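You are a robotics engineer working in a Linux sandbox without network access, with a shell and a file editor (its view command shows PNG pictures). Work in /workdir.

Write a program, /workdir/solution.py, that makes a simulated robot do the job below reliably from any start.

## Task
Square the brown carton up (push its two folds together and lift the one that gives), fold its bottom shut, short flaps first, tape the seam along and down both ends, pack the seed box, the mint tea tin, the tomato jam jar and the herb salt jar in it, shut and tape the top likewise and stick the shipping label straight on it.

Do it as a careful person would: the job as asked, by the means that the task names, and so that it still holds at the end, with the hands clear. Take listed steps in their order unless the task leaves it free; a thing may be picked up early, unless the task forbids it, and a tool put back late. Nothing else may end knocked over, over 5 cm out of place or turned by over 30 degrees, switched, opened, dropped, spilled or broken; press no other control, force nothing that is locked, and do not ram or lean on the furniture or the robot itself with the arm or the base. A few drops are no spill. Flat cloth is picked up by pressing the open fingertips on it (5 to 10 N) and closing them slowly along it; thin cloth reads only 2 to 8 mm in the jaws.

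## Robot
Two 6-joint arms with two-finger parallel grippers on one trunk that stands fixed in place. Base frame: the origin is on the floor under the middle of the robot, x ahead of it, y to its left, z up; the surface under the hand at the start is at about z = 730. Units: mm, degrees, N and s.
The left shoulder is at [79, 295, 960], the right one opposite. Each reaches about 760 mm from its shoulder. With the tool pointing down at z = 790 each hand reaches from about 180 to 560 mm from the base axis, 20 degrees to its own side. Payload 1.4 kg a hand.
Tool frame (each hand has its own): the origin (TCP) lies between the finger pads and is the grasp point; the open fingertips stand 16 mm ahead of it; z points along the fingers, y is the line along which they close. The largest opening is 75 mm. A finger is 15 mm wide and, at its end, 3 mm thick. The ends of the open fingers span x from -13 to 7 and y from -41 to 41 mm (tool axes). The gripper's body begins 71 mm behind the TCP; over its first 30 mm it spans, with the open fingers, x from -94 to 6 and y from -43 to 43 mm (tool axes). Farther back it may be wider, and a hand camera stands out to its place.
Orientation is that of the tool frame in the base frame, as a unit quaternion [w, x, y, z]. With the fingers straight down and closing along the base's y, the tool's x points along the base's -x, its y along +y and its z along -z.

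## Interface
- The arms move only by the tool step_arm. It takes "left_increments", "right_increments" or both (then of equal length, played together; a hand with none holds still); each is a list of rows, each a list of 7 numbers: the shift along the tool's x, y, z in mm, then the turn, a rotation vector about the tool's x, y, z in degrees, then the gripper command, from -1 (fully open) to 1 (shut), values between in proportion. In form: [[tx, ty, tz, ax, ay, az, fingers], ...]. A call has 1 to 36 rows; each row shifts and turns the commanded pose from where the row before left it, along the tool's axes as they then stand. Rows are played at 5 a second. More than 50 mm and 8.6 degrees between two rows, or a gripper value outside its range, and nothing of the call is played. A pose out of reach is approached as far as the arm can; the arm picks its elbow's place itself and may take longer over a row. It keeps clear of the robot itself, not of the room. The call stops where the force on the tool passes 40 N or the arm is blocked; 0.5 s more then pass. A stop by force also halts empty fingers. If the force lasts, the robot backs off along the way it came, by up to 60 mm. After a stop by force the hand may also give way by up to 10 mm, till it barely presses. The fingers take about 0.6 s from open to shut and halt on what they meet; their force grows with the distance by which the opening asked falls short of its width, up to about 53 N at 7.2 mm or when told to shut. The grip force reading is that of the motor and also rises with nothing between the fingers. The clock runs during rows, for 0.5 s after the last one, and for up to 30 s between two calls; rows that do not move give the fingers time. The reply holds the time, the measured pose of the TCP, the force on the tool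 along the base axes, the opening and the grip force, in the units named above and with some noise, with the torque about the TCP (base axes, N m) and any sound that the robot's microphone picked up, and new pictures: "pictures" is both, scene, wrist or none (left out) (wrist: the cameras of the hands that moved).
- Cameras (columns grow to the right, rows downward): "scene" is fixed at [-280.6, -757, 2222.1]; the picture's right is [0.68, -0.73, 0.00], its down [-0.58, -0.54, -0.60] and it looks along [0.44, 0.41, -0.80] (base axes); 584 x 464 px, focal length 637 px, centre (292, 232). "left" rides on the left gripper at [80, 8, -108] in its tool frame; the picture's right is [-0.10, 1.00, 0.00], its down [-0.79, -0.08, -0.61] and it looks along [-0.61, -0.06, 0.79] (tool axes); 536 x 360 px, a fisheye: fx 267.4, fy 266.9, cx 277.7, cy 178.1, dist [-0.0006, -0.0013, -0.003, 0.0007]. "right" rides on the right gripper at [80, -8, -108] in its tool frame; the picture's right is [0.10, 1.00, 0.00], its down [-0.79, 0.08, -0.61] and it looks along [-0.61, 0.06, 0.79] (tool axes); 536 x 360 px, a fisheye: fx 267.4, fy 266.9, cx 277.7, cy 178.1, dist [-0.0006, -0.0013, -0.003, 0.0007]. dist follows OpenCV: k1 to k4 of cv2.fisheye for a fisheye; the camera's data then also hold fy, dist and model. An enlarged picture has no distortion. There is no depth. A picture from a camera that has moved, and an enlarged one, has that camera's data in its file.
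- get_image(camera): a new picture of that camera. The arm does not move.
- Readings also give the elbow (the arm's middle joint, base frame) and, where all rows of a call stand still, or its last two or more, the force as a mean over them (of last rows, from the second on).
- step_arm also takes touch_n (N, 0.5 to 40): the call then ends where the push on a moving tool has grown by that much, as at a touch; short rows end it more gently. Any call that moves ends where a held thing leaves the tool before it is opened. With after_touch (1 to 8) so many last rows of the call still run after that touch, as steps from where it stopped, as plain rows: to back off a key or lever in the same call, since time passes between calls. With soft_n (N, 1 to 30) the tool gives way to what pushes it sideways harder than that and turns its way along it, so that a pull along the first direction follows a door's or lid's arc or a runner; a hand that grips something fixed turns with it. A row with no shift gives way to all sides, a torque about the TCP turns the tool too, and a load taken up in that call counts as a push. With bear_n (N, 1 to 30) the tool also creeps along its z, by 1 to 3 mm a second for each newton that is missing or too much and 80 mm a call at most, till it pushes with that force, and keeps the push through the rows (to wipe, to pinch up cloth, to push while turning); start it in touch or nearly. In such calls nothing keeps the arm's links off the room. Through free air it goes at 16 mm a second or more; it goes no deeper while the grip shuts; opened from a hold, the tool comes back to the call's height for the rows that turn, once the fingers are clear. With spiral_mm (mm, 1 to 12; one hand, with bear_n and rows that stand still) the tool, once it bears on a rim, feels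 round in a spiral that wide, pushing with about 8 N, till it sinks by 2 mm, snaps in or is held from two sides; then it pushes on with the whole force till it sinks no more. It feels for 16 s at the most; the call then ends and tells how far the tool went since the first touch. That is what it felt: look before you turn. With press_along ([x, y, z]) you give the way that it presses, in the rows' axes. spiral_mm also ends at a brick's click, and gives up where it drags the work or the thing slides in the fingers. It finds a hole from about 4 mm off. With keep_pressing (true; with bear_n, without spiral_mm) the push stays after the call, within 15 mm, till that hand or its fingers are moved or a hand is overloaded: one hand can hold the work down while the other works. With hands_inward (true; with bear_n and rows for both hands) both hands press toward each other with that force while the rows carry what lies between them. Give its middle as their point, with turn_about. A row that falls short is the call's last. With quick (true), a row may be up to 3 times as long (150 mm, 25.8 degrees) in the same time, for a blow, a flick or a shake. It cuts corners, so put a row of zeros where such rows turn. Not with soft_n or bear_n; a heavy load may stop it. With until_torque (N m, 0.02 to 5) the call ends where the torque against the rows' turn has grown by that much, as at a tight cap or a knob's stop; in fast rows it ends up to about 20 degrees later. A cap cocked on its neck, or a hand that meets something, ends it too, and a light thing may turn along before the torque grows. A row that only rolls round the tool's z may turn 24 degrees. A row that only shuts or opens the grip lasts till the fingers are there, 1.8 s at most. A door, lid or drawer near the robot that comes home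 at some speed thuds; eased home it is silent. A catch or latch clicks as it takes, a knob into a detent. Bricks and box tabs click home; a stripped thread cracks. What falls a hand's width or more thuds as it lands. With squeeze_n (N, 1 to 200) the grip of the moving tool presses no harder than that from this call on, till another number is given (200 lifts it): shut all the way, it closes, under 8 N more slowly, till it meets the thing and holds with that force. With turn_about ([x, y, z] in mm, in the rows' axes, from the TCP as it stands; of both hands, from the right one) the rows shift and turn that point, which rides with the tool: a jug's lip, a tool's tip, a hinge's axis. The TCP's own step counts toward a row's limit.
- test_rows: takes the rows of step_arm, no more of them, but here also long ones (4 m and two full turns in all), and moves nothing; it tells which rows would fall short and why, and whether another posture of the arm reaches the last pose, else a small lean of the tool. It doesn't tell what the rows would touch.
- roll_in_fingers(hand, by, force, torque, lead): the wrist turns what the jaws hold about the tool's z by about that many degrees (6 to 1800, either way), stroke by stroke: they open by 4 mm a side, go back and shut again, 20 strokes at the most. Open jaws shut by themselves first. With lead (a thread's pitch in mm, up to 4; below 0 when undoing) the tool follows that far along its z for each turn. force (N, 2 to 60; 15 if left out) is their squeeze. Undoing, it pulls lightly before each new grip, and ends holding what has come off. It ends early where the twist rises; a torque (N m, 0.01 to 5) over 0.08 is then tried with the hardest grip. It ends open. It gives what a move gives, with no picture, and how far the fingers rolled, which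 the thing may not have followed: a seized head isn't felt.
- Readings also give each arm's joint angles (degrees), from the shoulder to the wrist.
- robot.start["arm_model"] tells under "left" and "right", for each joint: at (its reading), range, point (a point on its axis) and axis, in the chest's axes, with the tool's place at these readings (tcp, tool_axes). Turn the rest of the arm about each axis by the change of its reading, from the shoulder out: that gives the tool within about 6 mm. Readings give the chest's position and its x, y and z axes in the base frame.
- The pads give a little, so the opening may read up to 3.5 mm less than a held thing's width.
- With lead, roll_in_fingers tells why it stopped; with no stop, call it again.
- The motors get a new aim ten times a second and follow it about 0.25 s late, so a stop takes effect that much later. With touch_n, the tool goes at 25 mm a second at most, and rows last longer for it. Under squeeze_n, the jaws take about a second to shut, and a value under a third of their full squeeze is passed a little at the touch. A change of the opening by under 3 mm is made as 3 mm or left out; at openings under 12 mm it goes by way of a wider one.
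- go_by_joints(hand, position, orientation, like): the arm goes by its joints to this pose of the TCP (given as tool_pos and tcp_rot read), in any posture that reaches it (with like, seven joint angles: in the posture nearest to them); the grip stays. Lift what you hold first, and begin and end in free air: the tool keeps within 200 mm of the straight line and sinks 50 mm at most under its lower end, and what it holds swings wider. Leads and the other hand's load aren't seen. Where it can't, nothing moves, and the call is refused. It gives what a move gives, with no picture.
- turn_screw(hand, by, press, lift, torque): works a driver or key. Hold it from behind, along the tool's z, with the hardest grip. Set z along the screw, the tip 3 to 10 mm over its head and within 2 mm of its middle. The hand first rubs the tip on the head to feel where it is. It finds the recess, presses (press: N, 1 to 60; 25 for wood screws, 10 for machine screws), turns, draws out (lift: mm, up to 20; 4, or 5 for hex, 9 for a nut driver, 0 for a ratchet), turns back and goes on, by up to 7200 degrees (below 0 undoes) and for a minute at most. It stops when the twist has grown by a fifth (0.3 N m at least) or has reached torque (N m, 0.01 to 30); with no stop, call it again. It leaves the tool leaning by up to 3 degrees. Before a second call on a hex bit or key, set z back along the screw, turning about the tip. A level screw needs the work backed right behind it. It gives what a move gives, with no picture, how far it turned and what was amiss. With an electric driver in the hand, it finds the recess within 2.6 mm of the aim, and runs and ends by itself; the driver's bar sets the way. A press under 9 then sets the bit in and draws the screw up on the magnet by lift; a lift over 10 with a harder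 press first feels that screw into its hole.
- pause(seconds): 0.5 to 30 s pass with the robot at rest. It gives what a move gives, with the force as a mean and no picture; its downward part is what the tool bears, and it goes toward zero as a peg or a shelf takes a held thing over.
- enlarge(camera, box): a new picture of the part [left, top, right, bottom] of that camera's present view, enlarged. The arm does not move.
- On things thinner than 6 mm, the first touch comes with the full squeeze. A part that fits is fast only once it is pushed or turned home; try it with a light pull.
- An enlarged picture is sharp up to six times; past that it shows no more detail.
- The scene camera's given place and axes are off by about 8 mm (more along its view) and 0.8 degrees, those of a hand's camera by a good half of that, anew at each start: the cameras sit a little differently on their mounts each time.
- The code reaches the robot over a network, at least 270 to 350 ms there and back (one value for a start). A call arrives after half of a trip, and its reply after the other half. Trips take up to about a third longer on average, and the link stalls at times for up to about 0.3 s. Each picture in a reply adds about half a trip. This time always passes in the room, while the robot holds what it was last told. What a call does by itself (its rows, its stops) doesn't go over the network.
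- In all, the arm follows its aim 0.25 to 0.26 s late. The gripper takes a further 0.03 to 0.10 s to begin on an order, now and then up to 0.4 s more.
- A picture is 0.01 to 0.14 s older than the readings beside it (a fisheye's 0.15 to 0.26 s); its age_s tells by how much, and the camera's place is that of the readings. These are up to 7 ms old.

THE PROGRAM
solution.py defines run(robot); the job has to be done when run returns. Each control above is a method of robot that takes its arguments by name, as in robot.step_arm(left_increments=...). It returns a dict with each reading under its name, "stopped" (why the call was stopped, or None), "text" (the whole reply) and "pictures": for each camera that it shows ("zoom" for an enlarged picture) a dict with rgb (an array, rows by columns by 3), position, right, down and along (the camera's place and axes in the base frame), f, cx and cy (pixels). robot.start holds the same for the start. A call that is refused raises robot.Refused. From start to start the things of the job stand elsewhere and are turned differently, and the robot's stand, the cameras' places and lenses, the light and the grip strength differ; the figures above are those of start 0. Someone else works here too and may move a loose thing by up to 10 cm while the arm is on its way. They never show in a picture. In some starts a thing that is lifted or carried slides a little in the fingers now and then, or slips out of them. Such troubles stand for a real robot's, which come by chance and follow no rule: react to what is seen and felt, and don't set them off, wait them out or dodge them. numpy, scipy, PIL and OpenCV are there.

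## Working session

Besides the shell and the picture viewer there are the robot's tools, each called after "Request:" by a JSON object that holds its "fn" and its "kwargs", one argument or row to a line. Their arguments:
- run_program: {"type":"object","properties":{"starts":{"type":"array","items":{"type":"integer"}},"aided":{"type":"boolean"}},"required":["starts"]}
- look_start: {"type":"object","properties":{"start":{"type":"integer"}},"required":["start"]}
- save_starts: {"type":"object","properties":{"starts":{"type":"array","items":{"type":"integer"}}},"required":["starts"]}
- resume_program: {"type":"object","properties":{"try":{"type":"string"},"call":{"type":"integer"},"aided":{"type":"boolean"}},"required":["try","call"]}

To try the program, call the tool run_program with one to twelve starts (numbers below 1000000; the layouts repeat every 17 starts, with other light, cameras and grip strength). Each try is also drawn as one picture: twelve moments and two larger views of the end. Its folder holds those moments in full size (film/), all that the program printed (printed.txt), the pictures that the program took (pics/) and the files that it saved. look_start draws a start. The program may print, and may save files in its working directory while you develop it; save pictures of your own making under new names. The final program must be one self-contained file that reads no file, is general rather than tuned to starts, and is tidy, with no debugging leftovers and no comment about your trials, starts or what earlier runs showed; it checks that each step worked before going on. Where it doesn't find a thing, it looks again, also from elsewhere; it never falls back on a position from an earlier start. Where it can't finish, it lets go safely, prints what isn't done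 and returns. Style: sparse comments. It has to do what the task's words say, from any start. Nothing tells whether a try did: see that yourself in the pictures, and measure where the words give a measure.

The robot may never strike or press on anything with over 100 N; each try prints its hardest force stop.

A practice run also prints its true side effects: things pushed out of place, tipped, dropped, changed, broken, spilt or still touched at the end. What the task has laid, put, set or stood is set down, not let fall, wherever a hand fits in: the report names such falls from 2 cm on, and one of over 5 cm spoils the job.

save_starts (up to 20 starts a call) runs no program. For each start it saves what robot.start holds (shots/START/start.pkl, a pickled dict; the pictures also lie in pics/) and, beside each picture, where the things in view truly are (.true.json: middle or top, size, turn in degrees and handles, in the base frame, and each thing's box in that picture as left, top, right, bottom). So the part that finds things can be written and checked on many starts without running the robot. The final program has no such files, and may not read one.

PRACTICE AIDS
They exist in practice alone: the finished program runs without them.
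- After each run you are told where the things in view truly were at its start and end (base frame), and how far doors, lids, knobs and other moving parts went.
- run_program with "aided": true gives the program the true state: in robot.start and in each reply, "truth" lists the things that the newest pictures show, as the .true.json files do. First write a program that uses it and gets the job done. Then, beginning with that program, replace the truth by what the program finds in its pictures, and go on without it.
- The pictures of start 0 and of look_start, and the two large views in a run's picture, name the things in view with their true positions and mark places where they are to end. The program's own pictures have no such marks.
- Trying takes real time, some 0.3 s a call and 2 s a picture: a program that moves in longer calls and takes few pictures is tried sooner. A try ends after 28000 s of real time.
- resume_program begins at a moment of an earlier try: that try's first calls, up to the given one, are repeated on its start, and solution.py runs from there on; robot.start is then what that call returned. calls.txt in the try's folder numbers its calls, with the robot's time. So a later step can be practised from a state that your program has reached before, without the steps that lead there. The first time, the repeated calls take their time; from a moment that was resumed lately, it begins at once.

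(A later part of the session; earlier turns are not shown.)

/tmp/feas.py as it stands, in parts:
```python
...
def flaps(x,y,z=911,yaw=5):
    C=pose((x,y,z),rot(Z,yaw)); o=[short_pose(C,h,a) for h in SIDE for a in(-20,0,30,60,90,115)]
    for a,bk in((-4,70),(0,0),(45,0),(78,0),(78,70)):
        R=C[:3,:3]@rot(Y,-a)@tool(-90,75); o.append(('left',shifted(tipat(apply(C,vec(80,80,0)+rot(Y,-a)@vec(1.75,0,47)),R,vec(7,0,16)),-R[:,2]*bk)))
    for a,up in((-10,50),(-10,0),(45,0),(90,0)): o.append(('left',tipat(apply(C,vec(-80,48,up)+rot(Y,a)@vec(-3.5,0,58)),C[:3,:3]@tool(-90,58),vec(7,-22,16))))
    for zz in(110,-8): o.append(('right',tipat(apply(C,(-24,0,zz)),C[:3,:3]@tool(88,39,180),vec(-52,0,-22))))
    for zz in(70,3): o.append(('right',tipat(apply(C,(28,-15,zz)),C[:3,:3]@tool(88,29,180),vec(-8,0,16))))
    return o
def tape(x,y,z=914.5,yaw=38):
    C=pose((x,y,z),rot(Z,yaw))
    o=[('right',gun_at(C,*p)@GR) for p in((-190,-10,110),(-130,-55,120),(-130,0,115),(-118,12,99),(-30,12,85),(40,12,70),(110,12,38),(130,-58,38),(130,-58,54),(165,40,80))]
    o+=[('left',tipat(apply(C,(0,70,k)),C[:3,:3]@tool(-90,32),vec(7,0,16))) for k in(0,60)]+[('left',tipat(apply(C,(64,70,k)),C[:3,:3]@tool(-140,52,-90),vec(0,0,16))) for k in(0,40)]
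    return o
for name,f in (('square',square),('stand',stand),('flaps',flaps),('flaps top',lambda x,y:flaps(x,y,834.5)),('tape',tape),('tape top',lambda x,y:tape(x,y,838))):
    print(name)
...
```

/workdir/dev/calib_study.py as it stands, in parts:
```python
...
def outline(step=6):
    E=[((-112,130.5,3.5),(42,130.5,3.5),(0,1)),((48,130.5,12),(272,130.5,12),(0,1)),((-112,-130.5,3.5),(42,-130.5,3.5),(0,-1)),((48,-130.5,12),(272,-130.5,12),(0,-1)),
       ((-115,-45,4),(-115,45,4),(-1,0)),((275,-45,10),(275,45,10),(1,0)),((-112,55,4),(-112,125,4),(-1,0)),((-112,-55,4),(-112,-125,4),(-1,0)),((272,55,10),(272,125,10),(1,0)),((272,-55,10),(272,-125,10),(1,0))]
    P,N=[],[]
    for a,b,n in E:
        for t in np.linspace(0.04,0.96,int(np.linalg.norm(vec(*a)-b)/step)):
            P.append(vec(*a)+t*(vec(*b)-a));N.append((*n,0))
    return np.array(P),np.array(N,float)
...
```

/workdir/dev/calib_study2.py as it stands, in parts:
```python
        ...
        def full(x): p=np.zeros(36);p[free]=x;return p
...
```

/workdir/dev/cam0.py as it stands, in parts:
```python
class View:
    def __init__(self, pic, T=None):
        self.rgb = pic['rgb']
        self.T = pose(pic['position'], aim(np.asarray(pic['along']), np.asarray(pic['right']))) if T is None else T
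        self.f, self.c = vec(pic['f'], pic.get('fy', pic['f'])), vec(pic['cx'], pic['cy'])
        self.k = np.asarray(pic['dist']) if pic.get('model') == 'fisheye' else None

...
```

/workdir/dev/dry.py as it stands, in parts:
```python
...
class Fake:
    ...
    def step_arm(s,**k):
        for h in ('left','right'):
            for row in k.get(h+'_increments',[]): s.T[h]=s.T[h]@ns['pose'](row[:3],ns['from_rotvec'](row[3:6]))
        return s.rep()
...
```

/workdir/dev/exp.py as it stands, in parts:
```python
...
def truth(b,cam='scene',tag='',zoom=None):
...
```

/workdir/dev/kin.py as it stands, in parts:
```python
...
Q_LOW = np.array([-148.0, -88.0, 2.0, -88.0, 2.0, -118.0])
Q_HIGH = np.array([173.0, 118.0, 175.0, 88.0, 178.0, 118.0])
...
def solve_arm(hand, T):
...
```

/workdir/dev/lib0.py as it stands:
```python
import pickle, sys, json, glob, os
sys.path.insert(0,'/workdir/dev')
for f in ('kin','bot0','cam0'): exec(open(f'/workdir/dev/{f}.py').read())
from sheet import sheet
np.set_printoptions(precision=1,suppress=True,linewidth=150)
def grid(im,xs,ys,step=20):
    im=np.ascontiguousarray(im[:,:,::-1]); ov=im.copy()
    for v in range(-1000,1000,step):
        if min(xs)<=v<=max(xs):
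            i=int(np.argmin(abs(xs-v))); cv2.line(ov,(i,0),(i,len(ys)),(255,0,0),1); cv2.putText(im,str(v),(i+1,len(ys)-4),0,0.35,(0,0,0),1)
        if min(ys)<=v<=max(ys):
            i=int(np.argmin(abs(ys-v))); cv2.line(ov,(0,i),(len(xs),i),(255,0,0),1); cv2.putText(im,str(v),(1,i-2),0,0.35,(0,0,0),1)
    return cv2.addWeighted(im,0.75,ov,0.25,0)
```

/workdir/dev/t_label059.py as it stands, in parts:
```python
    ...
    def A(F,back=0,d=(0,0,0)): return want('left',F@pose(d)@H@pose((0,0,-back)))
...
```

```bash
cd /workdir; python3 - <<'E'
s=open('/tmp/feas.py').read()
s=s[:s.index("for name,f in")]+'''
def lim(h,T):
    q,m=solve_arm(h,T); d=np.minimum(q-Q_LOW,Q_HIGH-q); return m,(str(d.argmin()+1) if abs(d.min()-m)<1e-6 else 'R')
for name,f,yaws in (('flaps',lambda x,y,a:flaps(x,y,911,a),range(-25,26,5)),('flaps top',lambda x,y,a:flaps(x,y,834.5,a),range(-25,26,5)),('tape',lambda x,y,a:tape(x,y,914.5,a),range(20,61,5)),('tape top',lambda x,y,a:tape(x,y,838,a),range(20,61,5))):
    print(name)
    for x in (480,440,400,360):
        row=''
        for y in range(-60,-290,-50):
            m=max(min((*lim(h,T),h[0],i,a) for i,(h,T) in enumerate(f(x,y,a))) for a in yaws); row+=f'{m[0]:5.0f} {m[2]}{m[3]:<2d}q{m[1]} @{m[4]:<3d}'
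        print(x,row)
for z in (911,834.5):
  for i,(h,T) in enumerate(flaps(400,-167,z)): print(i,h[0],solve_arm(h,T)[0].round().astype(int),end='; ')
  print()
print([solve_arm(h,T)[0].round().astype(int).tolist() for h,T in tape(400,-167,838)])
'''
open('/tmp/feas2.py','w').write(s)
E
python3 /tmp/feas2.py
```

```text
flaps
480     4 r23q4 @5      7 r21q6 @0      3 l3 qR @0     -9 l3 qR @0    -24 l3 qR @0  
440     3 r21q6 @5      7 l16q4 @5     10 r8 q4 @0     -1 r7 q6 @0    -10 r7 q6 @0  
400    -0 l16q4 @5      2 r21q6 @0      7 l16q4 @0      6 l3 qR @-10   -9 r7 q6 @-5 
360    -8 l16q4 @5     -1 l16q4 @0      4 r21q6 @-5     3 r6 q6 @-10   -4 r6 q6 @-15
flaps top
480    -1 r21q6 @0      3 l16q4 @0      5 l16q4 @0      2 r7 q6 @0    -12 l4 qR @0  
440    -5 l16q4 @0     -2 r21q6 @-5     3 l16q4 @-5     6 r7 q6 @-5    -4 r7 q6 @-5 
400   -13 r21q6 @-5    -7 l16q4 @-5    -1 r21q6 @-10    5 l16q4 @-10   -3 r7 q6 @-10
360   -17 r21q6 @-5   -14 r21q6 @-10   -7 l16q4 @-10    2 r21q6 @-15   -4 r6 q6 @-15
tape
480    18 r0 qR @50    13 r0 qR @50     3 l11qR @45   -14 l11qR @45   -31 l11qR @40 
440    26 r7 q4 @45    23 r7 q4 @45    13 l11qR @45    -3 l11qR @40   -21 l13qR @35 
400    28 r7 q4 @40    24 r7 q4 @40    19 r8 q3 @40     7 l13qR @35   -12 l11qR @35 
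360    28 r7 q4 @40    26 r7 q4 @35    22 r0 q5 @35    14 r8 q3 @35    -3 l11qR @30 
tape top
480    12 l13qR @40     6 r7 q4 @40    -1 r7 q4 @40    -9 r7 q4 @40   -18 r7 q4 @40 
440    16 r7 q4 @35     9 r7 q4 @35     1 r7 q4 @35    -7 r7 q4 @35   -16 r7 q4 @35 
400    15 r7 q4 @35    12 r7 q4 @30     4 r7 q4 @30    -3 r7 q4 @30   -12 r7 q4 @30 
360    11 r1 q4 @35    10 r1 q4 @30     7 r7 q4 @25    -0 r7 q4 @25    -8 r7 q4 @25 
0 l [ 34  21  87  43  55 -41]; 1 l [ 37  23  84  43  57 -37]; 2 l [ 40  27  80  39  60 -32]; 3 l [ 44  32  76  36  64 -28]; 4 l [ 46  34  78  31  67 -28]; 5 l [ 46  35  81  30  70 -30]; 6 r [ -19   18   91   80   45 -117]; 7 r [ -15   17   91   80   45 -118]; 8 r [  -9   20   87   83   47 -115]; 9 r [  -3   21   89   80   47 -106]; 10 r [   0   23   93   73   49 -103]; 11 r [   0   25   94   70   52 -102]; 12 l [ 20  25  98  -1  28 -26]; 13 l [ 29  31  96 -11  36 -21]; 14 l [ 37  22 125 -44  54 -54]; 15 l [ 42  35 135 -76  61 -80]; 16 l [ 35  28 150 -84  55 -81]; 17 l [ 50  13  94  20  61 -21]; 18 l [ 50  15 103   9  61 -21]; 19 l [ 44  23  95  12  56 -25]; 20 l [ 42  28  96   6  55 -26]; 21 r [ 8 10 95 70 51 97]; 22 r [  8  17 115  44  51  97]; 23 r [ 0 24 81 77 61 87]; 24 r [ 0 26 94 62 61 87]; 
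0 l [ 34  25 100  27  55 -41]; 1 l [ 37  27  96  26  57 -37]; 2 l [ 40  30  93  23  60 -32]; 3 l [ 44  35  88  20  64 -28]; 4 l [ 46  39  88  16  67 -28]; 5 l [ 46  41  90  16  70 -30]; 6 r [ -19   21  104   63   45 -117]; 7 r [ -15   20  104   64   45 -118]; 8 r [  -9   24  100   67   47 -115]; 9 r [  -3   25  101   63   47 -106]; 10 r [   0   28  103   57   49 -103]; 11 r [   0   31  103   54   52 -102]; 12 l [ 20  33 106 -16  28 -26]; 13 l [ 29  40 101 -25  36 -21]; 14 l [ 37  36 127 -61  54 -54]; 15 l [ 42  53 131 -91  61 -80]; 16 l [  35   51  145 -103   55  -81]; 17 l [ 50  17 107   4  61 -21]; 18 l [ 50  21 113  -7  61 -21]; 19 l [ 44  29 105  -4  56 -25]; 20 l [ 42  36 103  -9  55 -26]; 21 r [  8  13 110  53  51  97]; 22 r [  8  27 122  27  51  97]; 23 r [ 0 26 95 60 61 87]; 24 r [  0  32 102  47  61  87]; 
[[-27, 33, 106, -49, 25, 20], [-26, 39, 115, -64, 26, 30], [-25, 27, 117, -53, 27, 25], [-19, 10, 129, -49, 33, 9], [0, -17, 151, -44, 52, -5], [33, -31, 160, -38, 85, -20], [80, 2, 156, -68, 132, -52], [84, 27, 155, -92, 136, -52], [74, 9, 163, -81, 126, -36], [59, -31, 152, -30, 111, -10], [54, 37, 87, 24, 91, 2], [54, 34, 79, 36, 91, 2], [30, 52, 76, 30, 41, 28], [30, 48, 73, 37, 41, 28]]
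```

```bash
mkdir -p /workdir/src; cd /workdir/src; cat > a_geom.py <<'E'
"""Build a carton, pack it, seal it and label it. Units: mm, degrees, N."""
import itertools
from collections import namedtuple

import cv2
import numpy as np
from scipy.optimize import least_squares

X, Y, Z = np.eye(3)
TABLE = 730.0


class Trouble(Exception):
    """A step did not work."""


class Slipped(Trouble):
    """The held thing left the fingers."""


# ---------------------------------------------------------------- geometry

def vec(*a):
    return np.array(a, float)


def unit(v):
    v = np.asarray(v, float)
    return v / np.maximum(np.linalg.norm(v, axis=-1, keepdims=True), 1e-9)


def cos(deg):
    return np.cos(np.radians(deg))


def sin(deg):
    return np.sin(np.radians(deg))


def wrap(deg, period=360):
    return (deg + period / 2) % period - period / 2


def spin(v):
    return cv2.Rodrigues(np.radians(np.asarray(v, float)))[0]


def rot(axis, deg):
    return spin(np.asarray(axis) * float(deg))


def rotvec(R):
    return np.degrees(cv2.Rodrigues(np.ascontiguousarray(R))[0].ravel())


def axes(z, x):
    z = unit(z)
    x = unit(x - z * (z @ x))
    return np.column_stack([x, np.cross(z, x), z])


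def pose(p=(0, 0, 0), R=None):
    T = np.eye(4)
    T[:3, 3] = p
    if R is not None:
        T[:3, :3] = R
    return T


def frame(x, y, yaw, z=TABLE):
    return pose((x, y, z), rot(Z, yaw))


def planar(T):
    return vec(T[0, 3], T[1, 3], np.degrees(np.arctan2(T[1, 0], T[0, 0])))


def inv(T):
    return pose(-T[:3, :3].T @ T[:3, 3], T[:3, :3].T)


def apply(T, p):
    return np.asarray(p, float) @ T[:3, :3].T + T[:3, 3]


def shifted(T, d):
    return pose(T[:3, 3] + d, T[:3, :3])


def blend(A, B, t):
    return pose(A[:3, 3] + t * (B[:3, 3] - A[:3, 3]), A[:3, :3] @ spin(t * rotvec(A[:3, :3].T @ B[:3, :3])))


def gap(A, B):
    return np.linalg.norm(A[:3, 3] - B[:3, 3]), np.linalg.norm(rotvec(A[:3, :3].T @ B[:3, :3]))


def pointing(azimuth, tilt, roll=0):
    """Tool axes: tilted from straight down towards the azimuth, with the camera underneath at roll 0."""
    return rot(Z, azimuth) @ rot(Y, 180 - tilt) @ rot(Z, roll)


DOWN = pointing(0, 0)


class Part:
    """A convex prism: a counter-clockwise outline in the xy plane of T, from z0 to z1."""

    def __init__(self, outline, z0, z1, colour, T=None):
        self.outline, self.z0, self.z1, self.colour = np.asarray(outline, float), z0, z1, colour
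        self.T = pose() if T is None else T

    def moved(self, T):
        return Part(self.outline, self.z0, self.z1, self.colour, T @ self.T)

    def planes(self):
        along = unit(np.roll(self.outline, -1, 0) - self.outline)
        out = np.c_[along[:, 1], -along[:, 0]]
        normals = np.vstack([np.c_[out, np.zeros(len(out))], -Z, Z]) @ self.T[:3, :3].T
        return normals, np.r_[(out * self.outline).sum(1), -self.z0, self.z1] + normals @ self.T[:3, 3]

    def distance(self, points):
        normals, offsets = self.planes()
        d = points @ normals.T - offsets
        side, end = d[:, :-2].max(1), d[:, -2:].max(1)
        return np.where((side > 0) & (end > 0), np.hypot(side, end), np.maximum(side, end))

    def blocks(self, eye, points):
        """Which of the segments from the eye to the points pass through the part."""
        normals, offsets = self.planes()
        slope = (points - eye) @ normals.T
        t = (offsets - normals @ eye) / np.where(abs(slope) < 1e-9, 1e-9, slope)
        enter = np.where(slope < 0, t, 0).max(1)
        return enter < np.where(slope >= 0, t, 1).min(1).clip(max=1)


def block(xs, ys, zs, colour=None, T=None):
    (x0, x1), (y0, y1) = sorted(xs), sorted(ys)
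    return Part([(x0, y0), (x1, y0), (x1, y1), (x0, y1)], *sorted(zs), colour, T)


def cylinder(radius, zs, colour, centre=(0, 0)):
    a = np.arange(0, 360, 15)
    return Part(np.c_[cos(a), sin(a)] * radius * 1.005 + centre, *zs, colour)


def placed(parts, T):
    return [p.moved(T) for p in parts]


E
cat > b_arm.py <<'E'
# ---------------------------------------------------------------- arms

SIDE = {'left': 1.0, 'right': -1.0}
OTHER = {'left': 'right', 'right': 'left'}
Q_LOW, Q_HIGH = vec(-148, -88, 2, -88, 2, -118), vec(173, 118, 175, 88, 178, 118)
JOINT_STIFFNESS = vec(250, 400, 250, 20, 15, 9)  # N m per radian
TIP = vec(0, 0, 16)
BODY = [block((-200, 130), (-440, 440), (600, 865)), block((-70, 60), (-60, 60), (865, 1800))]

# A tool pose, and the force that the tool is to exert at one of its points.
Aim = namedtuple('Aim', 'T force at', defaults=((0, 0, 0), (0, 0, 0)))


def touch(F, place, R, point=TIP, force=(0, 0, 0)):
    """Bring a point of the tool to a place; place, tool axes and force are given in the frame F."""
    return Aim(F @ pose(vec(*place) - R @ point, R), F[:3, :3] @ force, point)


def beads(a, b, radius):
    n = int(np.linalg.norm(np.subtract(b, a)) / radius) + 2
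    return np.c_[np.linspace(a, b, n), np.full(n, radius)]


FINGER = np.array([(3, 12, 4), (-4, 12, 4), (1, 2, 6), (-10, 0, 5), (-1, -12, 8), (-18, -12, 7), (-3, -30, 11),
                   (-22, -28, 10), (-38, -30, 8), (-6, -52, 13), (-30, -50, 13), (-55, -50, 12), (-84, -58, 11)], float)
PALM = np.vstack([beads((-8, y, -77), (-80, y, -77), 16) for y in (-29, 0, 29)]
                 + [beads((-44, 0, -100), (-44, 0, -166), 31), beads((-10, 0, -137), (70, 0, -128), 9), [(87, 0, -120, 19)]])


def hand_balls(opening):
    x, z, r = FINGER.T
    return np.vstack([np.c_[x, s * (opening / 2 + 0.8 * r), z, r] for s in (1, -1)] + [PALM])


class Arm:
    def __init__(self, name):
        self.name, s = name, SIDE[name]
        self.base = pose((60, 300 * s, 919))
        self.points = np.array([(60, 0, 919), (80, 0, 960), (80, 0, 1224), (325, 0, 1284), (399, 0, 1284), (434, 0, 1284)]) + 300 * s * Y
        self.joint_axes = [-s * Z, Y, Y, Y, s * Z, -s * X]
        self.tool = pose((565.3, 300 * s, 1240), axes(X, -Z))
        self.set_errors(np.zeros(18))
        self.lens = np.zeros(3)
        self.mount = self.cmd = self.read = None
        self.opening = 75.0
        self.release()

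    def release(self):
        self.load, self.carried = [], np.zeros((0, 4))

    def set_errors(self, e):
        """How the true arm differs from its readings: at the base, in the joints and at the hand."""
        self.errors = np.array(e)
        self.base_error = self.base @ pose(e[:3], spin(e[3:6])) @ inv(self.base)
        self.joint_error = self.errors[6:12]
        self.hand_error = pose(e[12:15], spin(e[15:18]))

    def chain(self, q):
        R, p, joints = np.eye(3), np.zeros(3), []
        for point, axis, angle in zip(self.points, self.joint_axes, q - vec(0, 0, 90, 0, 90, 0)):
            pivot = R @ point + p
            joints.append((pivot, R @ axis))
            R = R @ rot(axis, angle)
            p = pivot - R @ point
        return pose(p, R) @ self.tool, joints

    def solve(self, T):
        """Joint angles for a pose as read, and how many degrees they keep from the limits."""
        s, x, z = SIDE[self.name], T[:3, 0], T[:3, 2]
        w = T[:3, 3] - 166.3 * z - 44 * x - vec(60, 300 * s, 960)
        azimuth = np.arctan2(w[1], w[0])
        out, across = vec(np.cos(azimuth), np.sin(azimuth), 0), vec(-np.sin(azimuth), np.cos(azimuth), 0)
        pitch = np.arctan2(-z[2], z @ out)
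        pitch += 2 * np.pi * (pitch < -0.75 * np.pi)
        ahead, under = out * np.cos(pitch) - Z * np.sin(pitch), -out * np.sin(pitch) - Z * np.cos(pitch)
        yaw = np.arcsin(np.clip(z @ across, -1, 1))
        roll = np.arctan2(-under @ T[:3, 1], under @ x)
        r, h = (w - 74 * ahead) @ out - 20, (w - 74 * ahead)[2]
        reach = np.hypot(r, h)
        bend = np.arccos(np.clip((reach ** 2 - 264 ** 2 - 252.24 ** 2) / (2 * 264 * 252.24), -1, 1))
        shoulder = np.arctan2(r, h) - np.arctan2(252.24 * np.sin(bend), 264 + 252.24 * np.cos(bend))
        q = np.degrees([-s * azimuth, shoulder, bend, pitch - shoulder - bend, s * yaw, -s * roll]) + vec(0, 0, 13.76, 76.24, 90, 0)
        return q, min((q - Q_LOW).min(), (Q_HIGH - q).min(), (516 - reach) / 2)

    def true(self, q):
        return self.base_error @ self.chain(q + self.joint_error)[0] @ self.hand_error

    def now(self):
        return self.true(self.solve(self.read)[0])

    def joints_for(self, aim):
        """Joint angles to command so that the soft joints end at the aim, and their margin."""
        aim = aim if isinstance(aim, Aim) else Aim(aim)
        q, margin = self.solve(inv(self.base_error) @ aim.T @ inv(self.hand_error))
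        q = q - self.joint_error
        loads = [(vec(*f), apply(aim.T, at)) for f, at in self.load + [aim[1:]] if any(f)]
        if loads:
            pivots, directions = map(np.array, zip(*self.chain(q)[1]))
            torque = sum((np.cross(at - pivots, f) * directions).sum(1) for f, at in loads) / 1000
            q = q + np.degrees(torque / JOINT_STIFFNESS)
        return q, min(margin + 2, (q - Q_LOW).min(), (Q_HIGH - q).min()) if q[2] > 30 else min(margin, 2)

    def balls(self, q, opening=None):
        """Spheres (x, y, z, radius) that fill the arm, the hand and what it carries."""
        T, joints = self.chain(q + self.joint_error)
        T = self.base_error @ T @ self.hand_error
        p = [pivot for pivot, _ in joints]
        knee = p[3] - 215 * rot(joints[2][1], 13.76) @ unit(p[3] - p[2])
        hand = np.vstack([hand_balls(self.opening if opening is None else opening), self.carried])
        return np.vstack([beads(p[1] + 0.3 * (p[2] - p[1]), p[2], 40), beads(p[2], knee, 45), beads(knee, p[3], 38),
                          beads(p[3], p[4], 40), beads(p[4] - 30 * joints[4][1], p[4] + 30 * joints[4][1], 34),
                          np.c_[apply(T, hand[:, :3]), hand[:, 3]]])

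    def balls_now(self):
        return self.balls(self.solve(self.read)[0])


def clearance(balls, parts):
    return min([(p.distance(balls[:, :3]) - balls[:, 3]).min() for p in parts], default=999)


def spacing(a, b):
    d2 = (a[:, :3] ** 2).sum(1)[:, None] + (b[:, :3] ** 2).sum(1) - 2 * a[:, :3] @ b[:, :3].T
    return (np.sqrt(d2.clip(0)) - a[:, 3:] - b[:, 3]).min()


class Motion:
    """Moves the arms in true coordinates and keeps track of what stands on the table."""

    def __init__(self, robot):
        self.robot, self.heard, self.things = robot, [], {}
        self.arms = {h: Arm(h) for h in SIDE}
        self.left, self.right = self.arms.values()
        self.take(robot.start)
        for arm in self.arms.values():
            arm.cmd = arm.read

    def take(self, reply):
        self.reply = reply
        for h, arm in self.arms.items():
            w, *v = reply[h + '_tcp_rot']
            arm.read = pose(reply[h + '_tool_pos'], rot(unit(v), 2 * np.degrees(np.arctan2(np.linalg.norm(v), w))))
        for line in reply['text'].splitlines():
            if line.startswith('heard:'):
                self.heard += [sound.strip() for sound in line[6:].split(',')]

    def width(self, hand):
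        return self.reply[hand + '_width']

    def force(self, hand):
        return vec(*self.reply.get(hand + '_mean force', self.reply[hand + '_force']))

    def play(self, paths, openings=None, **options):
        """Play commanded poses, one a row."""
        count = max(map(len, paths.values()))
        for first in range(0, count, 36):
            rows = {h: [] for h in paths}
            for h, i in itertools.product(paths, range(first, min(first + 36, count))):
                arm, T = self.arms[h], paths[h][min(i, len(paths[h]) - 1)]
                if openings and h in openings:
                    arm.opening = openings[h][min(i, len(openings[h]) - 1)]
                mm, deg = gap(arm.cmd, T)
                T = blend(arm.cmd, T, min(1, 49 / max(mm, 1), 8.5 / max(deg, 1)))
                step, arm.cmd = inv(arm.cmd) @ T, T
                rows[h].append([*step[:3, 3].tolist(), *rotvec(step[:3, :3]).tolist(), float(1 - arm.opening / 37.5)])
            self.take(self.robot.step_arm(**{h + '_increments': r for h, r in rows.items()}, **options))
            stopped, text = self.reply['stopped'], self.reply['text']
            if stopped or 'out of reach' in text or 'would meet' in text:
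                for h in paths:
                    if stopped or any(line.startswith(h) and 'short by' in line for line in text.splitlines()):
                        self.arms[h].cmd = self.arms[h].read
                if stopped:
                    raise (Slipped if 'left the tool' in stopped else Trouble)(stopped)

    def move(self, mm=25, deg=6, hold=0, **goals):
        """Go through the aims on straight lines, both hands in step."""
        goals = {h: g if isinstance(g, list) else [g] for h, g in goals.items()}
        paths, now = {h: [] for h in goals}, {h: self.arms[h].cmd for h in goals}
        for k in range(max(map(len, goals.values()))):
            to = {h: self.arms[h].chain(self.arms[h].joints_for(g[min(k, len(g) - 1)])[0])[0] for h, g in goals.items()}
            n = int(np.ceil(max(max(np.divide(gap(now[h], to[h]), (mm, deg))) for h in goals) + 0.01))
            for h in goals:
                paths[h] += [blend(now[h], to[h], (i + 1) / n) for i in range(n)]
            now = to
        self.play({h: p + p[-1:] * hold for h, p in paths.items()})

    def jaws(self, hand, *openings, hold=3):
        self.play({hand: [self.arms[hand].cmd] * (len(openings) + hold)}, {hand: openings})

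    def rise(self, *hands, by=60, mm=20):
        self.move(mm=mm, **{h: shifted(self.arms[h].now(), by * Z) for h in hands})

    def obstacles(self, *but):
        return [p for name, parts in self.things.items() if name not in but for p in parts]

    def room(self, hand, q, parts, other=None, opening=None):
        """The least distance of an arm at these angles from the table, the robot and the parts."""
        balls = self.arms[hand].balls(q, opening)
        least = min((balls[:, 2] - balls[:, 3]).min() - TABLE, clearance(balls, parts + BODY))
        return least if other is None else min(least, spacing(balls, other))

    def travel(self, hand, goal, hold=0, speed=1.0):
        """Go to the aim in joint space, over or round whatever is in the way."""
        arm = self.arms[hand]
        parts, other = self.obstacles(), self.arms[OTHER[hand]].balls_now()
        start, end = arm.solve(arm.cmd)[0], arm.joints_for(goal)[0]
        room = lambda q: self.room(hand, q, parts, other)
        need = min(25, room(start) - 3, room(end) - 3)

        def between(a, b, step):
            return list(np.linspace(a, b, int(abs(b - a).max() / step) + 2)[1:])

        def raised(q, up, back):
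            T = shifted(arm.true(q), up * Z + back * unit((arm.base[:3, 3] - arm.true(q)[:3, 3]) * (1, 1, 0)))
            return np.clip(arm.joints_for(T)[0], Q_LOW + 3, Q_HIGH - 3)

        def routes():
            yield []
            for up, back in ((50, 0), (100, 20), (170, 60), (60, 100), (240, 120)):
                a, b = raised(start, up, back), raised(end, up, back)
                yield from ([raised((start + end) / 2, up, back)], [a], [b], [a, b])
            for turn, up in itertools.product((start[0], end[0], 0, -25), (0, 100)):
                home = vec(turn, -15, 90, 70, 90, (start[5] + end[5]) / 2)
                yield [raised(start, up, 0), home, raised(end, up, 0)]

        best = -np.inf, None
        for via in routes():
            stops, least = [start, *via, end], np.inf
            for q in (q for a, b in zip(stops, stops[1:]) for q in between(a, b, 4)):
                least = min(least, room(q))
                if least < best[0]:
                    break
            best = max(best, (least, stops), key=lambda r: r[0])
            if least >= need:
                break
        if best[0] < min(need, 0) - 10:
            raise Trouble(f'the {hand} arm has no free way')
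        dense = [arm.chain(q)[0] for a, b in zip(best[1], best[1][1:]) for q in between(a, b, 0.5)]
        length = np.cumsum([max(np.divide(gap(A, B), (40 * speed, 7.5 * speed))) for A, B in zip([arm.cmd] + dense, dense)])
        t = np.linspace(0, 1, int(length[-1] * 1.2) + 3)[1:]
        rows = np.searchsorted(length, length[-1] * (t - 0.35 * sin(360 * t) / np.pi / 2)).clip(max=len(dense) - 1)
        self.play({hand: [dense[i] for i in rows[:-1]] + dense[-1:] * (hold + 1)})


E
python3 - <<'E'
import numpy as np,time
old={}; exec(open('/workdir/dev/kin.py').read()+open('/workdir/dev/bot0.py').read()+open('/workdir/dev/exp.py').read(),old)
exec(open('/workdir/src/a_geom.py').read()+open('/workdir/src/b_arm.py').read())
r=np.random.default_rng(0)
for h in SIDE:
    a=Arm(h); e=0
    for i in range(200):
        q=r.uniform([-60,-20,40,-70,20,-110],[80,60,150,80,160,110]); T=a.chain(q)[0]
        e=max(e,abs(T-old['chain'](h,q)[0]).max(),abs(a.solve(T)[0]-old['solve_arm'](h,T)[0]).max())
    print(e)
print(abs(pointing(30,40,50)-old['tool'](30,40,50)).max(),abs(DOWN-old['DOWN']).max())
t=time.time(); [a.solve(T) for i in range(1000)]; print(time.time()-t); t=time.time(); [a.balls(q) for i in range(1000)]; print(time.time()-t,len(a.balls(q)));B=a.balls(q); t=time.time(); [clearance(B,BODY*10) for i in range(100)]; print((time.time()-t)*10)
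import sys; sys.path.insert(0,'/workdir/dev'); from layouts import truth
print([truth(s).get('shipping label',{}).get('centre',[0]*3)[2] for s in range(17)])
E
grep -rh "would meet" /workdir/runs/022*/printed.txt | head -2; python3 - <<'E'
import pickle,glob
seen=set()
for f in sorted(glob.glob('/workdir/runs/*/log.pkl')):
    try: st,L=pickle.load(open(f,'rb'))
    except Exception: continue
    for n,c,r in L:
        for l in r['text'].split('\n'):
            if any(k in l for k in('short','meet','stop','blocked','reach')):
                k=''.join(ch for ch in l if not ch.isdigit())[:60]
                if k not in seen: seen.add(k); print(f[14:17],r.get('stopped') is not None,l[:330])
E
```

```text
9.094947017729282e-13
6.821210263296962e-13
2.220446049250313e-16 1.2246467991473532e-16
0.06638884544372559
0.539989709854126 81
2.1939516067504883
[805.0, 805.0, 805.0, 805.0, 805.0, 805.0, 805.0, 805.0, 805.0, 805.0, 805.0, 805.0, 805.0, 805.0, 805.0, 805.0, 805.0]
008 True stops so far: 1, the hardest at 41 N
008 True stopped in row 4 (right hand): the force on the tool passed its limit at 41 N (the readings are from after the stop); the commanded pose is now the measured one
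013 True stopped in row 3 (left hand): the force on the tool passed its limit at 47 N (the readings are from after the stop); the commanded pose is now the measured one
014 False right hand out of reach, approached as far as the arm can: row 2 (row 2: joint 4 at its end (1 is at the shoulder); short by 11.0 mm and 0.0 degrees)
022 False left hand out of reach, approached as far as the arm can: row 2 (row 2: the arm would meet the robot's body; short by 6.0 mm and 0.0 degrees)
055 True stopped in row 4 (right hand): the held thing left the tool; the commanded pose is now the measured one
```

```bash
cd /workdir/src; cat > c_vision.py <<'E'
# ---------------------------------------------------------------- pictures

# Hue (degrees), saturation and brightness, once the table is made white.
COLOURS = {
    'plain': ((-180, 180), (0, 0.24), (0.33, 9)),
    'card': ((14, 44), (0.27, 1), (0.1, 9)),
    'yellow': ((36, 70), (0.3, 1), (0.2, 9)),
    'gold': ((32, 70), (0.25, 1), (0.12, 9)),
    'red': ((-25, 14), (0.4, 1), (0.1, 9)),
    'green': ((58, 150), (0.25, 1), (0.1, 9)),
    'blue': ((-170, -110), (0.3, 1), (0.08, 9)),
    'tape': ((14, 42), (0.6, 1), (0.15, 9)),
    'dark': ((-180, 180), (0, 1), (0, 0.3)),
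    'white': ((-180, 180), (0, 0.24), (0.6, 9)),
}


class View:
    """One picture with its camera; a hand's camera follows the calibration of its arm."""

    def __init__(self, picture, arm=None, robot_balls=()):
        self.T = pose(picture['position'], axes(np.asarray(picture['along']), np.asarray(picture['right'])))
        self.f, self.centre = vec(picture['f'], picture.get('fy', picture['f'])), vec(picture['cx'], picture['cy']) - 0.5
        self.lens = np.r_[picture['dist'][::-1], 1] if picture.get('model') == 'fisheye' else None
        self.arm, self.rgb, self.maps = arm, np.asarray(picture['rgb'], np.float32), {}
        if arm:
            self.q = arm.solve(self.T @ inv(arm.mount))[0]
            self.follow()
        self.seen = self.unhidden(robot_balls)
        self.balance()

    def follow(self):
        self.T = self.arm.true(self.q) @ shifted(self.arm.mount, self.arm.lens)

    def project(self, points):
        q = apply(inv(self.T), points)
        if self.lens is None:
            return q[..., :2] / np.maximum(q[..., 2:], 1e-3) * self.f + self.centre
        r = np.maximum(np.linalg.norm(q[..., :2], axis=-1, keepdims=True), 1e-9)
        angle = np.minimum(np.arctan2(r, q[..., 2:]), 1.6)
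        return q[..., :2] / r * angle * np.polyval(self.lens, angle ** 2) * self.f + self.centre

    def on_level(self, pixels, z):
        m = (pixels - self.centre) / self.f
        r = angle = np.maximum(np.linalg.norm(m, axis=-1, keepdims=True), 1e-9)
        if self.lens is None:
            angle = np.arctan(r)
        else:
            for _ in range(3):
                angle = r / np.polyval(self.lens, angle ** 2)
        ray = np.concatenate([m / r * np.sin(angle), np.cos(angle)], -1) @ self.T[:3, :3].T
        return self.T[:3, 3] + ray * (z - self.T[2, 3]) / np.minimum(ray[..., 2:], -1e-3)

    def unhidden(self, balls):
        height, width = self.rgb.shape[:2]
        seen = np.ones((height, width), np.float32)
        if self.lens is not None:
            v, u = np.mgrid[:height, :width]
            seen[(np.hypot(u - self.centre[0], v - self.centre[1]) > self.f[0] * 0.98)] = 0
        for ball in balls:
            away = np.linalg.norm(ball[:3] - self.T[:3, 3])
            if away > 2 * ball[3] and (ball[:3] - self.T[:3, 3]) @ self.T[:3, 2] > 0.1 * away:
                radius = self.f[0] * np.arcsin(ball[3] / away) * 1.15 + 3
                cv2.circle(seen, self.project(ball[:3]).astype(int).tolist(), int(radius), 0, -1)
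        return seen

    def balance(self):
        v, u = np.mgrid[:self.rgb.shape[0]:4, :self.rgb.shape[1]:4]
        spot, colour = self.on_level(np.stack([u, v], -1), TABLE), self.rgb[::4, ::4]
        table = (abs(spot[..., 0] - 550) < 350) & (abs(spot[..., 1] + 150) < 550) & (self.seen[::4, ::4] > 0)
        colour = colour[table] if table.sum() > 200 else colour.reshape(-1, 3)
        least = colour.min(1)
        white = np.median(colour[least >= 0.85 * np.percentile(least, 97)], 0)
        self.image = cv2.GaussianBlur(self.rgb, (0, 0), 0.6) / np.maximum(white, 1)
        self.hsv = cv2.cvtColor(self.image.astype(np.float32), cv2.COLOR_RGB2HSV)
        self.hsv[..., 0] = wrap(self.hsv[..., 0])

    def map(self, colour):
        """1 where the picture has one of the named colours."""
        if colour not in self.maps:
            found = [cv2.inRange(self.hsv, *map(tuple, np.transpose(COLOURS[c]).astype(float))) for c in colour.split()]
            self.maps[colour] = (np.max(found, 0) > 0) * self.seen
        return self.maps[colour]

    @staticmethod
    def sample(image, pixels):
        flat = pixels.reshape(-1, 2).astype(np.float32)
        padded = np.resize(flat, (len(flat) // 1000 + 1, 1000, 2))
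        values = cv2.remap(image, padded, None, cv2.INTER_LINEAR).reshape(-1, *image.shape[2:])
        return values[:len(flat)].reshape(*pixels.shape[:-1], *image.shape[2:])

    def shows(self, colour, points):
        pixels = self.project(points)
        return self.sample(self.map(colour), pixels), self.sample(self.seen, pixels)


def share(views, colour, points):
    """For each point, the share of the views that see it in which it has the colour; nan if none does."""
    hits, seen = np.sum([v.shows(colour, points) for v in views], 0)
    return np.where(seen > 0.5, hits / np.maximum(seen, 0.5), np.nan)


def contour(parts, view, step):
    """Points on the outline of the parts as the view sees it: part index, point in that part, outward direction."""
    eye, found = view.T[:3, 3], []
    for index, part in enumerate(parts):
        normals, offsets = part.planes()
        facing, n = normals @ eye > offsets, len(part.outline)
        low, high = (np.c_[part.outline, np.full(n, z)] for z in (part.z0, part.z1))
        local_eye, middle = apply(inv(part.T), eye), (low + high).mean(0) / 2
        for i in range(n):
            j = (i + 1) % n
            for a, b, neighbour in ((low[i], low[j], n), (high[i], high[j], n + 1), (low[j], high[j], j)):
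                length = np.linalg.norm(b - a)
                if facing[i] != facing[neighbour] and length > 4:
                    out = unit(np.cross(b - a, a - local_eye))
                    out = part.T[:3, :3] @ out * np.sign(out @ (a - middle))
                    count = int(length / step) + 1
                    found += [(index, *(a + (b - a) * (k + 0.5) / count), *out) for k in range(count)]
    found = np.array(found).reshape(-1, 7)
    index, local, out = found[:, 0].astype(int), found[:, 1:4], found[:, 4:]
    points = points_on(parts, index, local)
    beside = points + out * np.linalg.norm(points - eye, axis=1, keepdims=True) * 3 / view.f[0]
    keep = view.sample(view.seen, view.project(beside)) * view.sample(view.seen, view.project(2 * points - beside)) > 0.9
    for part in parts:
        keep &= ~part.blocks(eye, eye + 4 * (beside - eye))
    return index[keep], local[keep], out[keep]


def points_on(parts, index, local):
    T = np.array([p.T for p in parts])[index]
    return np.einsum('nij,nj->ni', T[:, :3, :3], local) + T[:, :3, 3]


class Edges:
    """Where a view shows the outline of the parts, sought up to so many mm to either side."""

    def __init__(self, parts, view, reach, step, around='plain'):
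        self.view = view
        index, local, out = contour(parts, view, step)
        points = points_on(parts, index, local)
        pixels = view.project(points)
        along = view.project(points + np.cross(out, unit(points - view.T[:3, 3]))) - pixels
        normal = unit(along[:, ::-1] * (-1, 1))
        scale = ((view.project(points + out) - pixels) * normal).sum(1)
        normal, scale = normal * np.sign(scale)[:, None], abs(scale)
        limit = np.maximum(reach * scale, 3)
        s = np.arange(-int(limit.max(initial=3)) - 4, int(limit.max(initial=3)) + 4.1, 0.5)
        line = pixels[:, None] + s[:, None] * normal[:, None]
        inside, colours = np.zeros(line.shape[:2]), np.array([parts[i].colour for i in index])
        for colour in set(colours):
            inside[colours == colour] = view.sample(view.map(colour), line[colours == colour])
        outside = view.sample(view.map(around), line)
        window = lambda a, shifts: sum(a[:, 8 + k:len(s) - 8 + k] for k in shifts) / len(shifts)
        score = window(inside, range(-6, -1)) * window(outside, range(2, 7)) * (abs(s[8:-8]) <= limit[:, None])
        good = score.max(1, initial=0) > 0.6
        at = s[8:-8][(np.where(score > 0.6, score - 0.3 * abs(s[8:-8]) / limit[:, None], -9)).argmax(1)]
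        for _ in range(2):
            across = view.sample(view.image, pixels[:, None] + (at[:, None] + np.arange(-3.5, 3.6, 0.5))[..., None] * normal[:, None])
            inner, outer = across[:, :3].mean(1, keepdims=True), across[:, -3:].mean(1, keepdims=True)
            mix = ((across[:, 3:-3] - outer) * (inner - outer)).sum(2) / np.maximum(((inner - outer) ** 2).sum(2), 1e-4)
            at = at + mix.clip(0, 1).sum(1) * 0.5 - 2.25
        self.tried = len(index)
        self.index, self.local, self.normal, self.scale = index[good], local[good], normal[good], scale[good]
        self.pixels = (pixels + at[:, None] * normal)[good]

    def errors(self, parts):
        return ((self.view.project(points_on(parts, self.index, self.local)) - self.pixels) * self.normal).sum(1)


Fit = namedtuple('Fit', 'values quality points')


def fit(shape, guess, views, slack, reach=(25, 12, 5), step=10, around='plain'):
    """Lay the outline of shape(values) on the views; quality is the share of it that they confirm."""
    guess, slack = np.array(guess, float), np.array(slack, float)
    values = guess
    for r in reach:
        edges = [Edges(shape(values), v, r, step, around) for v in views]

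        def misfit(v):
            parts = shape(v)
            return np.concatenate([e.errors(parts) for e in edges] + [(v - guess) / slack])

        values = least_squares(misfit, values, loss='cauchy', f_scale=max(r / 5, 0.8), max_nfev=10).x
    close = sum((abs(e.errors(shape(values))) < 1 + 1.5 * e.scale).sum() for e in edges)
    return Fit(values, close / max(sum(e.tried for e in edges), 1), close)


def likely_places(parts, views, xs, ys, yaws, count=3, apart=25):
    """Where (x, y, yaw) on the table the views show the parts' colours inside them and bare table around."""
    inner, corners = [], np.vstack([apply(p.T, np.c_[p.outline, np.full(len(p.outline), p.z0)]) for p in parts])
    for p in parts:
        middle = p.outline.mean(0)
        spots = [middle + k * (c - middle) for c in p.outline[::max(len(p.outline) // 4, 1)] for k in (0.3, 0.8)]
        inner.append((p.colour, apply(p.T, np.c_[spots, np.resize(np.linspace(p.z0, p.z1, 5)[1:4], len(spots))])))
    hull = cv2.convexHull(corners[:, :2].astype(np.float32))[:, 0]
    ring = [a + t * (b - a) for a, b in zip(hull, np.roll(hull, -1, 0)) for t in np.arange(0, 1, 40 / np.linalg.norm(b - a))]
    ring = np.c_[ring + unit(ring - hull.mean(0)) * 14, np.zeros(len(ring))][::max(len(ring) // 16, 1)]
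    spots = np.array([(x, y, TABLE) for x in xs for y in ys])
    found = []
    for yaw in yaws:
        mean = lambda colour, points: np.nan_to_num(share(views, colour, spots[:, None] + points @ rot(Z, yaw).T), nan=0.4).mean(1)
        score = np.mean([mean(*i) for i in inner], 0) + 0.5 * mean('plain', ring)
        found += [(score[i], *spots[i, :2], yaw) for i in np.argsort(-score)[:40]]
    places = []
    for _, *place in sorted(found, reverse=True):
        if len(places) < count and all(np.linalg.norm(np.subtract(place, p)) > apart for p in places):
            places.append(vec(*place))
    return places


# ---------------------------------------------------------------- calibration

def measure_lens(arm, views):
    """The camera's true place on the hand, from where its pictures show the open fingertips."""
    tips, found = np.array([(7, -39, 16), (7, 39, 16)], float), []
    for view in views:
        view.T = arm.mount
        peaks = []
        for u, v in view.project(tips).astype(int):
            patch = cv2.resize(view.rgb[v - 17:v + 33, u - 17:u + 18], None, fx=4, fy=4, interpolation=cv2.INTER_CUBIC).max(2)
            dark = patch < (np.percentile(patch, 8) + np.percentile(patch[:40], 50)) / 2
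            blobs = cv2.connectedComponents(dark.astype(np.uint8))[1]
            rows, columns = np.nonzero(blobs == np.bincount(blobs[-1], dark[-1]).argmax())
            if rows.min() > 8:
                peaks.append((vec(columns[rows < rows.min() + 8].mean(), rows.min()) + 0.5) / 4 - 17.5 + (u, v))
        if len(peaks) == 2:
            result = least_squares(lambda d: (view.project(tips - d) - peaks).ravel(), np.zeros(3))
            if abs(result.fun).max() < 1.5:
                found.append(result.x)
    arm.lens = np.median(found, 0) if found else np.zeros(3)
    for view in views:
        view.follow()


def calibrate(arms, views, shape, guess):
    """Find the errors of both arms, and the place of a thing of known shape, from the hands' views of it."""
    spread = np.repeat((3, 0.7, 1.3, 1.3, 5, 2.5), 3)
    start = np.r_[np.concatenate([arm.errors for arm in arms]), guess]

    def use(values):
        for k, arm in enumerate(arms):
            arm.set_errors(values[18 * k:18 * k + 18])
        for view in views:
            view.follow()
        return shape(values[36:])

    def misfit(values):
        parts = use(values)
        return np.concatenate([e.errors(parts) * 0.3 for e in edges] + [values[:36] / np.tile(spread, 2)])

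    values = start
    for reach in (45, 25, 12, 6, 4):
        parts = use(values)
        edges = [Edges(parts, view, reach, 10) for view in views]
        values = least_squares(misfit, values, loss='soft_l1', f_scale=max(reach / 25, 0.3), max_nfev=6).x
    parts = use(values)
    close = sum((abs(e.errors(parts)) < 2).sum() for e in edges)
    return Fit(values[36:], close / max(sum(e.tried for e in edges), 1), close)


E
cat > d_shapes.py <<'E'
# ---------------------------------------------------------------- the things

CARD = 3.5
HALF_WIDTH, HALF_LENGTH = 83.5, 118.5

# The flat carton, about the middle of its front wall; its folds are at y = 115 and y = -275.
FLAT = [block((-130.5, 130.5), (-42, 112), (0, 9), 'card'), block((-130.5, 130.5), (-272, -48), (0, 12), 'card'),
        block((-47, 47), (-275, 115), (0, 7), 'card')]


def at(parts):
    """The shape of parts that stand on the table at (x, y, yaw)."""
    return lambda v: placed(parts, frame(*v[:3]))


E
cat > /tmp/c1.py <<'E'
exec(''.join(open(f'/workdir/src/{f}.py').read() for f in('a_geom','b_arm','c_vision','d_shapes')))
import pickle,sys,time; sys.path.insert(0,'/workdir/dev')
from layouts import truth
np.set_printoptions(precision=1,suppress=True,linewidth=170)
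class R: pass
def startviews(s):
    r=R(); r.start=pickle.load(open(f'/workdir/shots/{s}/start.pkl','rb')); m=Motion(r); P=r.start['pictures']
    for h,a in m.arms.items(): a.mount=inv(a.read)@pose(P[h]['position'],axes(P[h]['along'],P[h]['right']))
    B=np.vstack([a.balls_now() for a in m.arms.values()])
    return m,[View(P[c],m.arms.get(c),B) for c in('scene','left','right')]
E
cat > /tmp/c2.py <<'E'
exec(open('/tmp/c1.py').read())
tiles=[]
for s in range(17):
    m,V=startviews(s); t=time.time()
    p=likely_places(FLAT,V,np.arange(200,620,15),np.arange(-330,80,15),range(-40,41,8)); t1=time.time()
    c=truth(s).get('brown carton'); f=fit(at(FLAT),p[0],V[:1],(50,50,20))
    print(s,p[0],f.values,'%.2f'%f.quality,c and (c['centre'][:2],c['yaw']+90),'%.1f %.1f'%(t1-t,time.time()-t1))
    if s in(0,6,10):
        for v in V:
            im=(v.image*200).clip(0,255)*(0.4+0.6*v.seen[...,None]); im[v.map('card')>0]=(255,0,255); im[v.map('plain')>0]*=(0.7,1,1)
            tiles.append(cv2.resize(im.astype(np.uint8),(500,360))[...,::-1])
cv2.imwrite('/workdir/dev/v/a.png',np.vstack([np.hstack(tiles[i:i+3]) for i in(0,3,6)]))
E
python3 /tmp/c2.py
```

```text
0 [455. -90.   8.] [449.6 -77.7  10.7] 0.90 ([470.0, -60.0], 10.0) 0.1 0.0
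1 [ 440. -210.   16.] [ 424.6 -207.5   21.1] 0.58 ([439.0, -191.0], 20.0) 0.1 0.0
2 [ 500. -165.   -8.] [ 510.6 -162.7   -5.5] 0.86 ([514.0, -158.0], -6.0) 0.1 0.0
3 [365. -45.   0.] [365.9 -41.4  -0.4] 0.93 ([360.0, -37.0], 0.0) 0.1 0.0
4 [ 410. -135.    0.] [ 401.7 -138.6    1.3] 0.92 ([410.0, -137.0], 0.0) 0.2 0.1
5 [530. -90.   0.] [ 511.3 -100.8    0.1] 0.95 None 0.2 0.1
6 [440. -75.  16.] [460.4 -69.2  15.7] 0.35 ([468.0, -92.0], 16.0) 0.2 0.0
7 [ 410. -210.    8.] [ 410.4 -212.7   13.8] 0.93 ([407.0, -204.0], 13.0) 0.2 0.0
8 [ 455. -135.    0.] [ 448.4 -144.9    1.2] 0.86 None 0.2 0.0
9 [ 470. -180.    0.] [ 451.5 -191.1    2.8] 0.65 ([453.0, -174.0], 2.0) 0.2 0.0
10 [ 350. -210.    0.] [ 341.3 -214.8   -0.1] 0.89 ([360.0, -237.0], 0.0) 0.1 0.0
11 [485. -90.   0.] [495.8 -68.7   0.5] 0.89 ([510.0, -87.0], 0.0) 0.1 0.0
12 [440. -45.   0.] [462.8 -45.6   0.5] 0.82 ([460.0, -37.0], 0.0) 0.2 0.1
13 [ 290. -135.   24.] [ 253.  -135.5   26.9] 0.28 ([255.0, -105.0], 29.0) 0.3 0.1
14 [ 365. -225.    0.] [ 347.3 -205.7    4. ] 0.52 ([336.0, -209.0], 3.0) 0.3 0.1
15 [ 410. -150.   32.] [ 415.8 -154.9   33.2] 0.76 ([397.0, -143.0], 33.0) 0.3 0.1
16 [ 350. -150.   -8.] [ 338.3 -158.3   -9.9] 0.68 ([335.0, -155.0], -10.0) 0.3 0.1
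```

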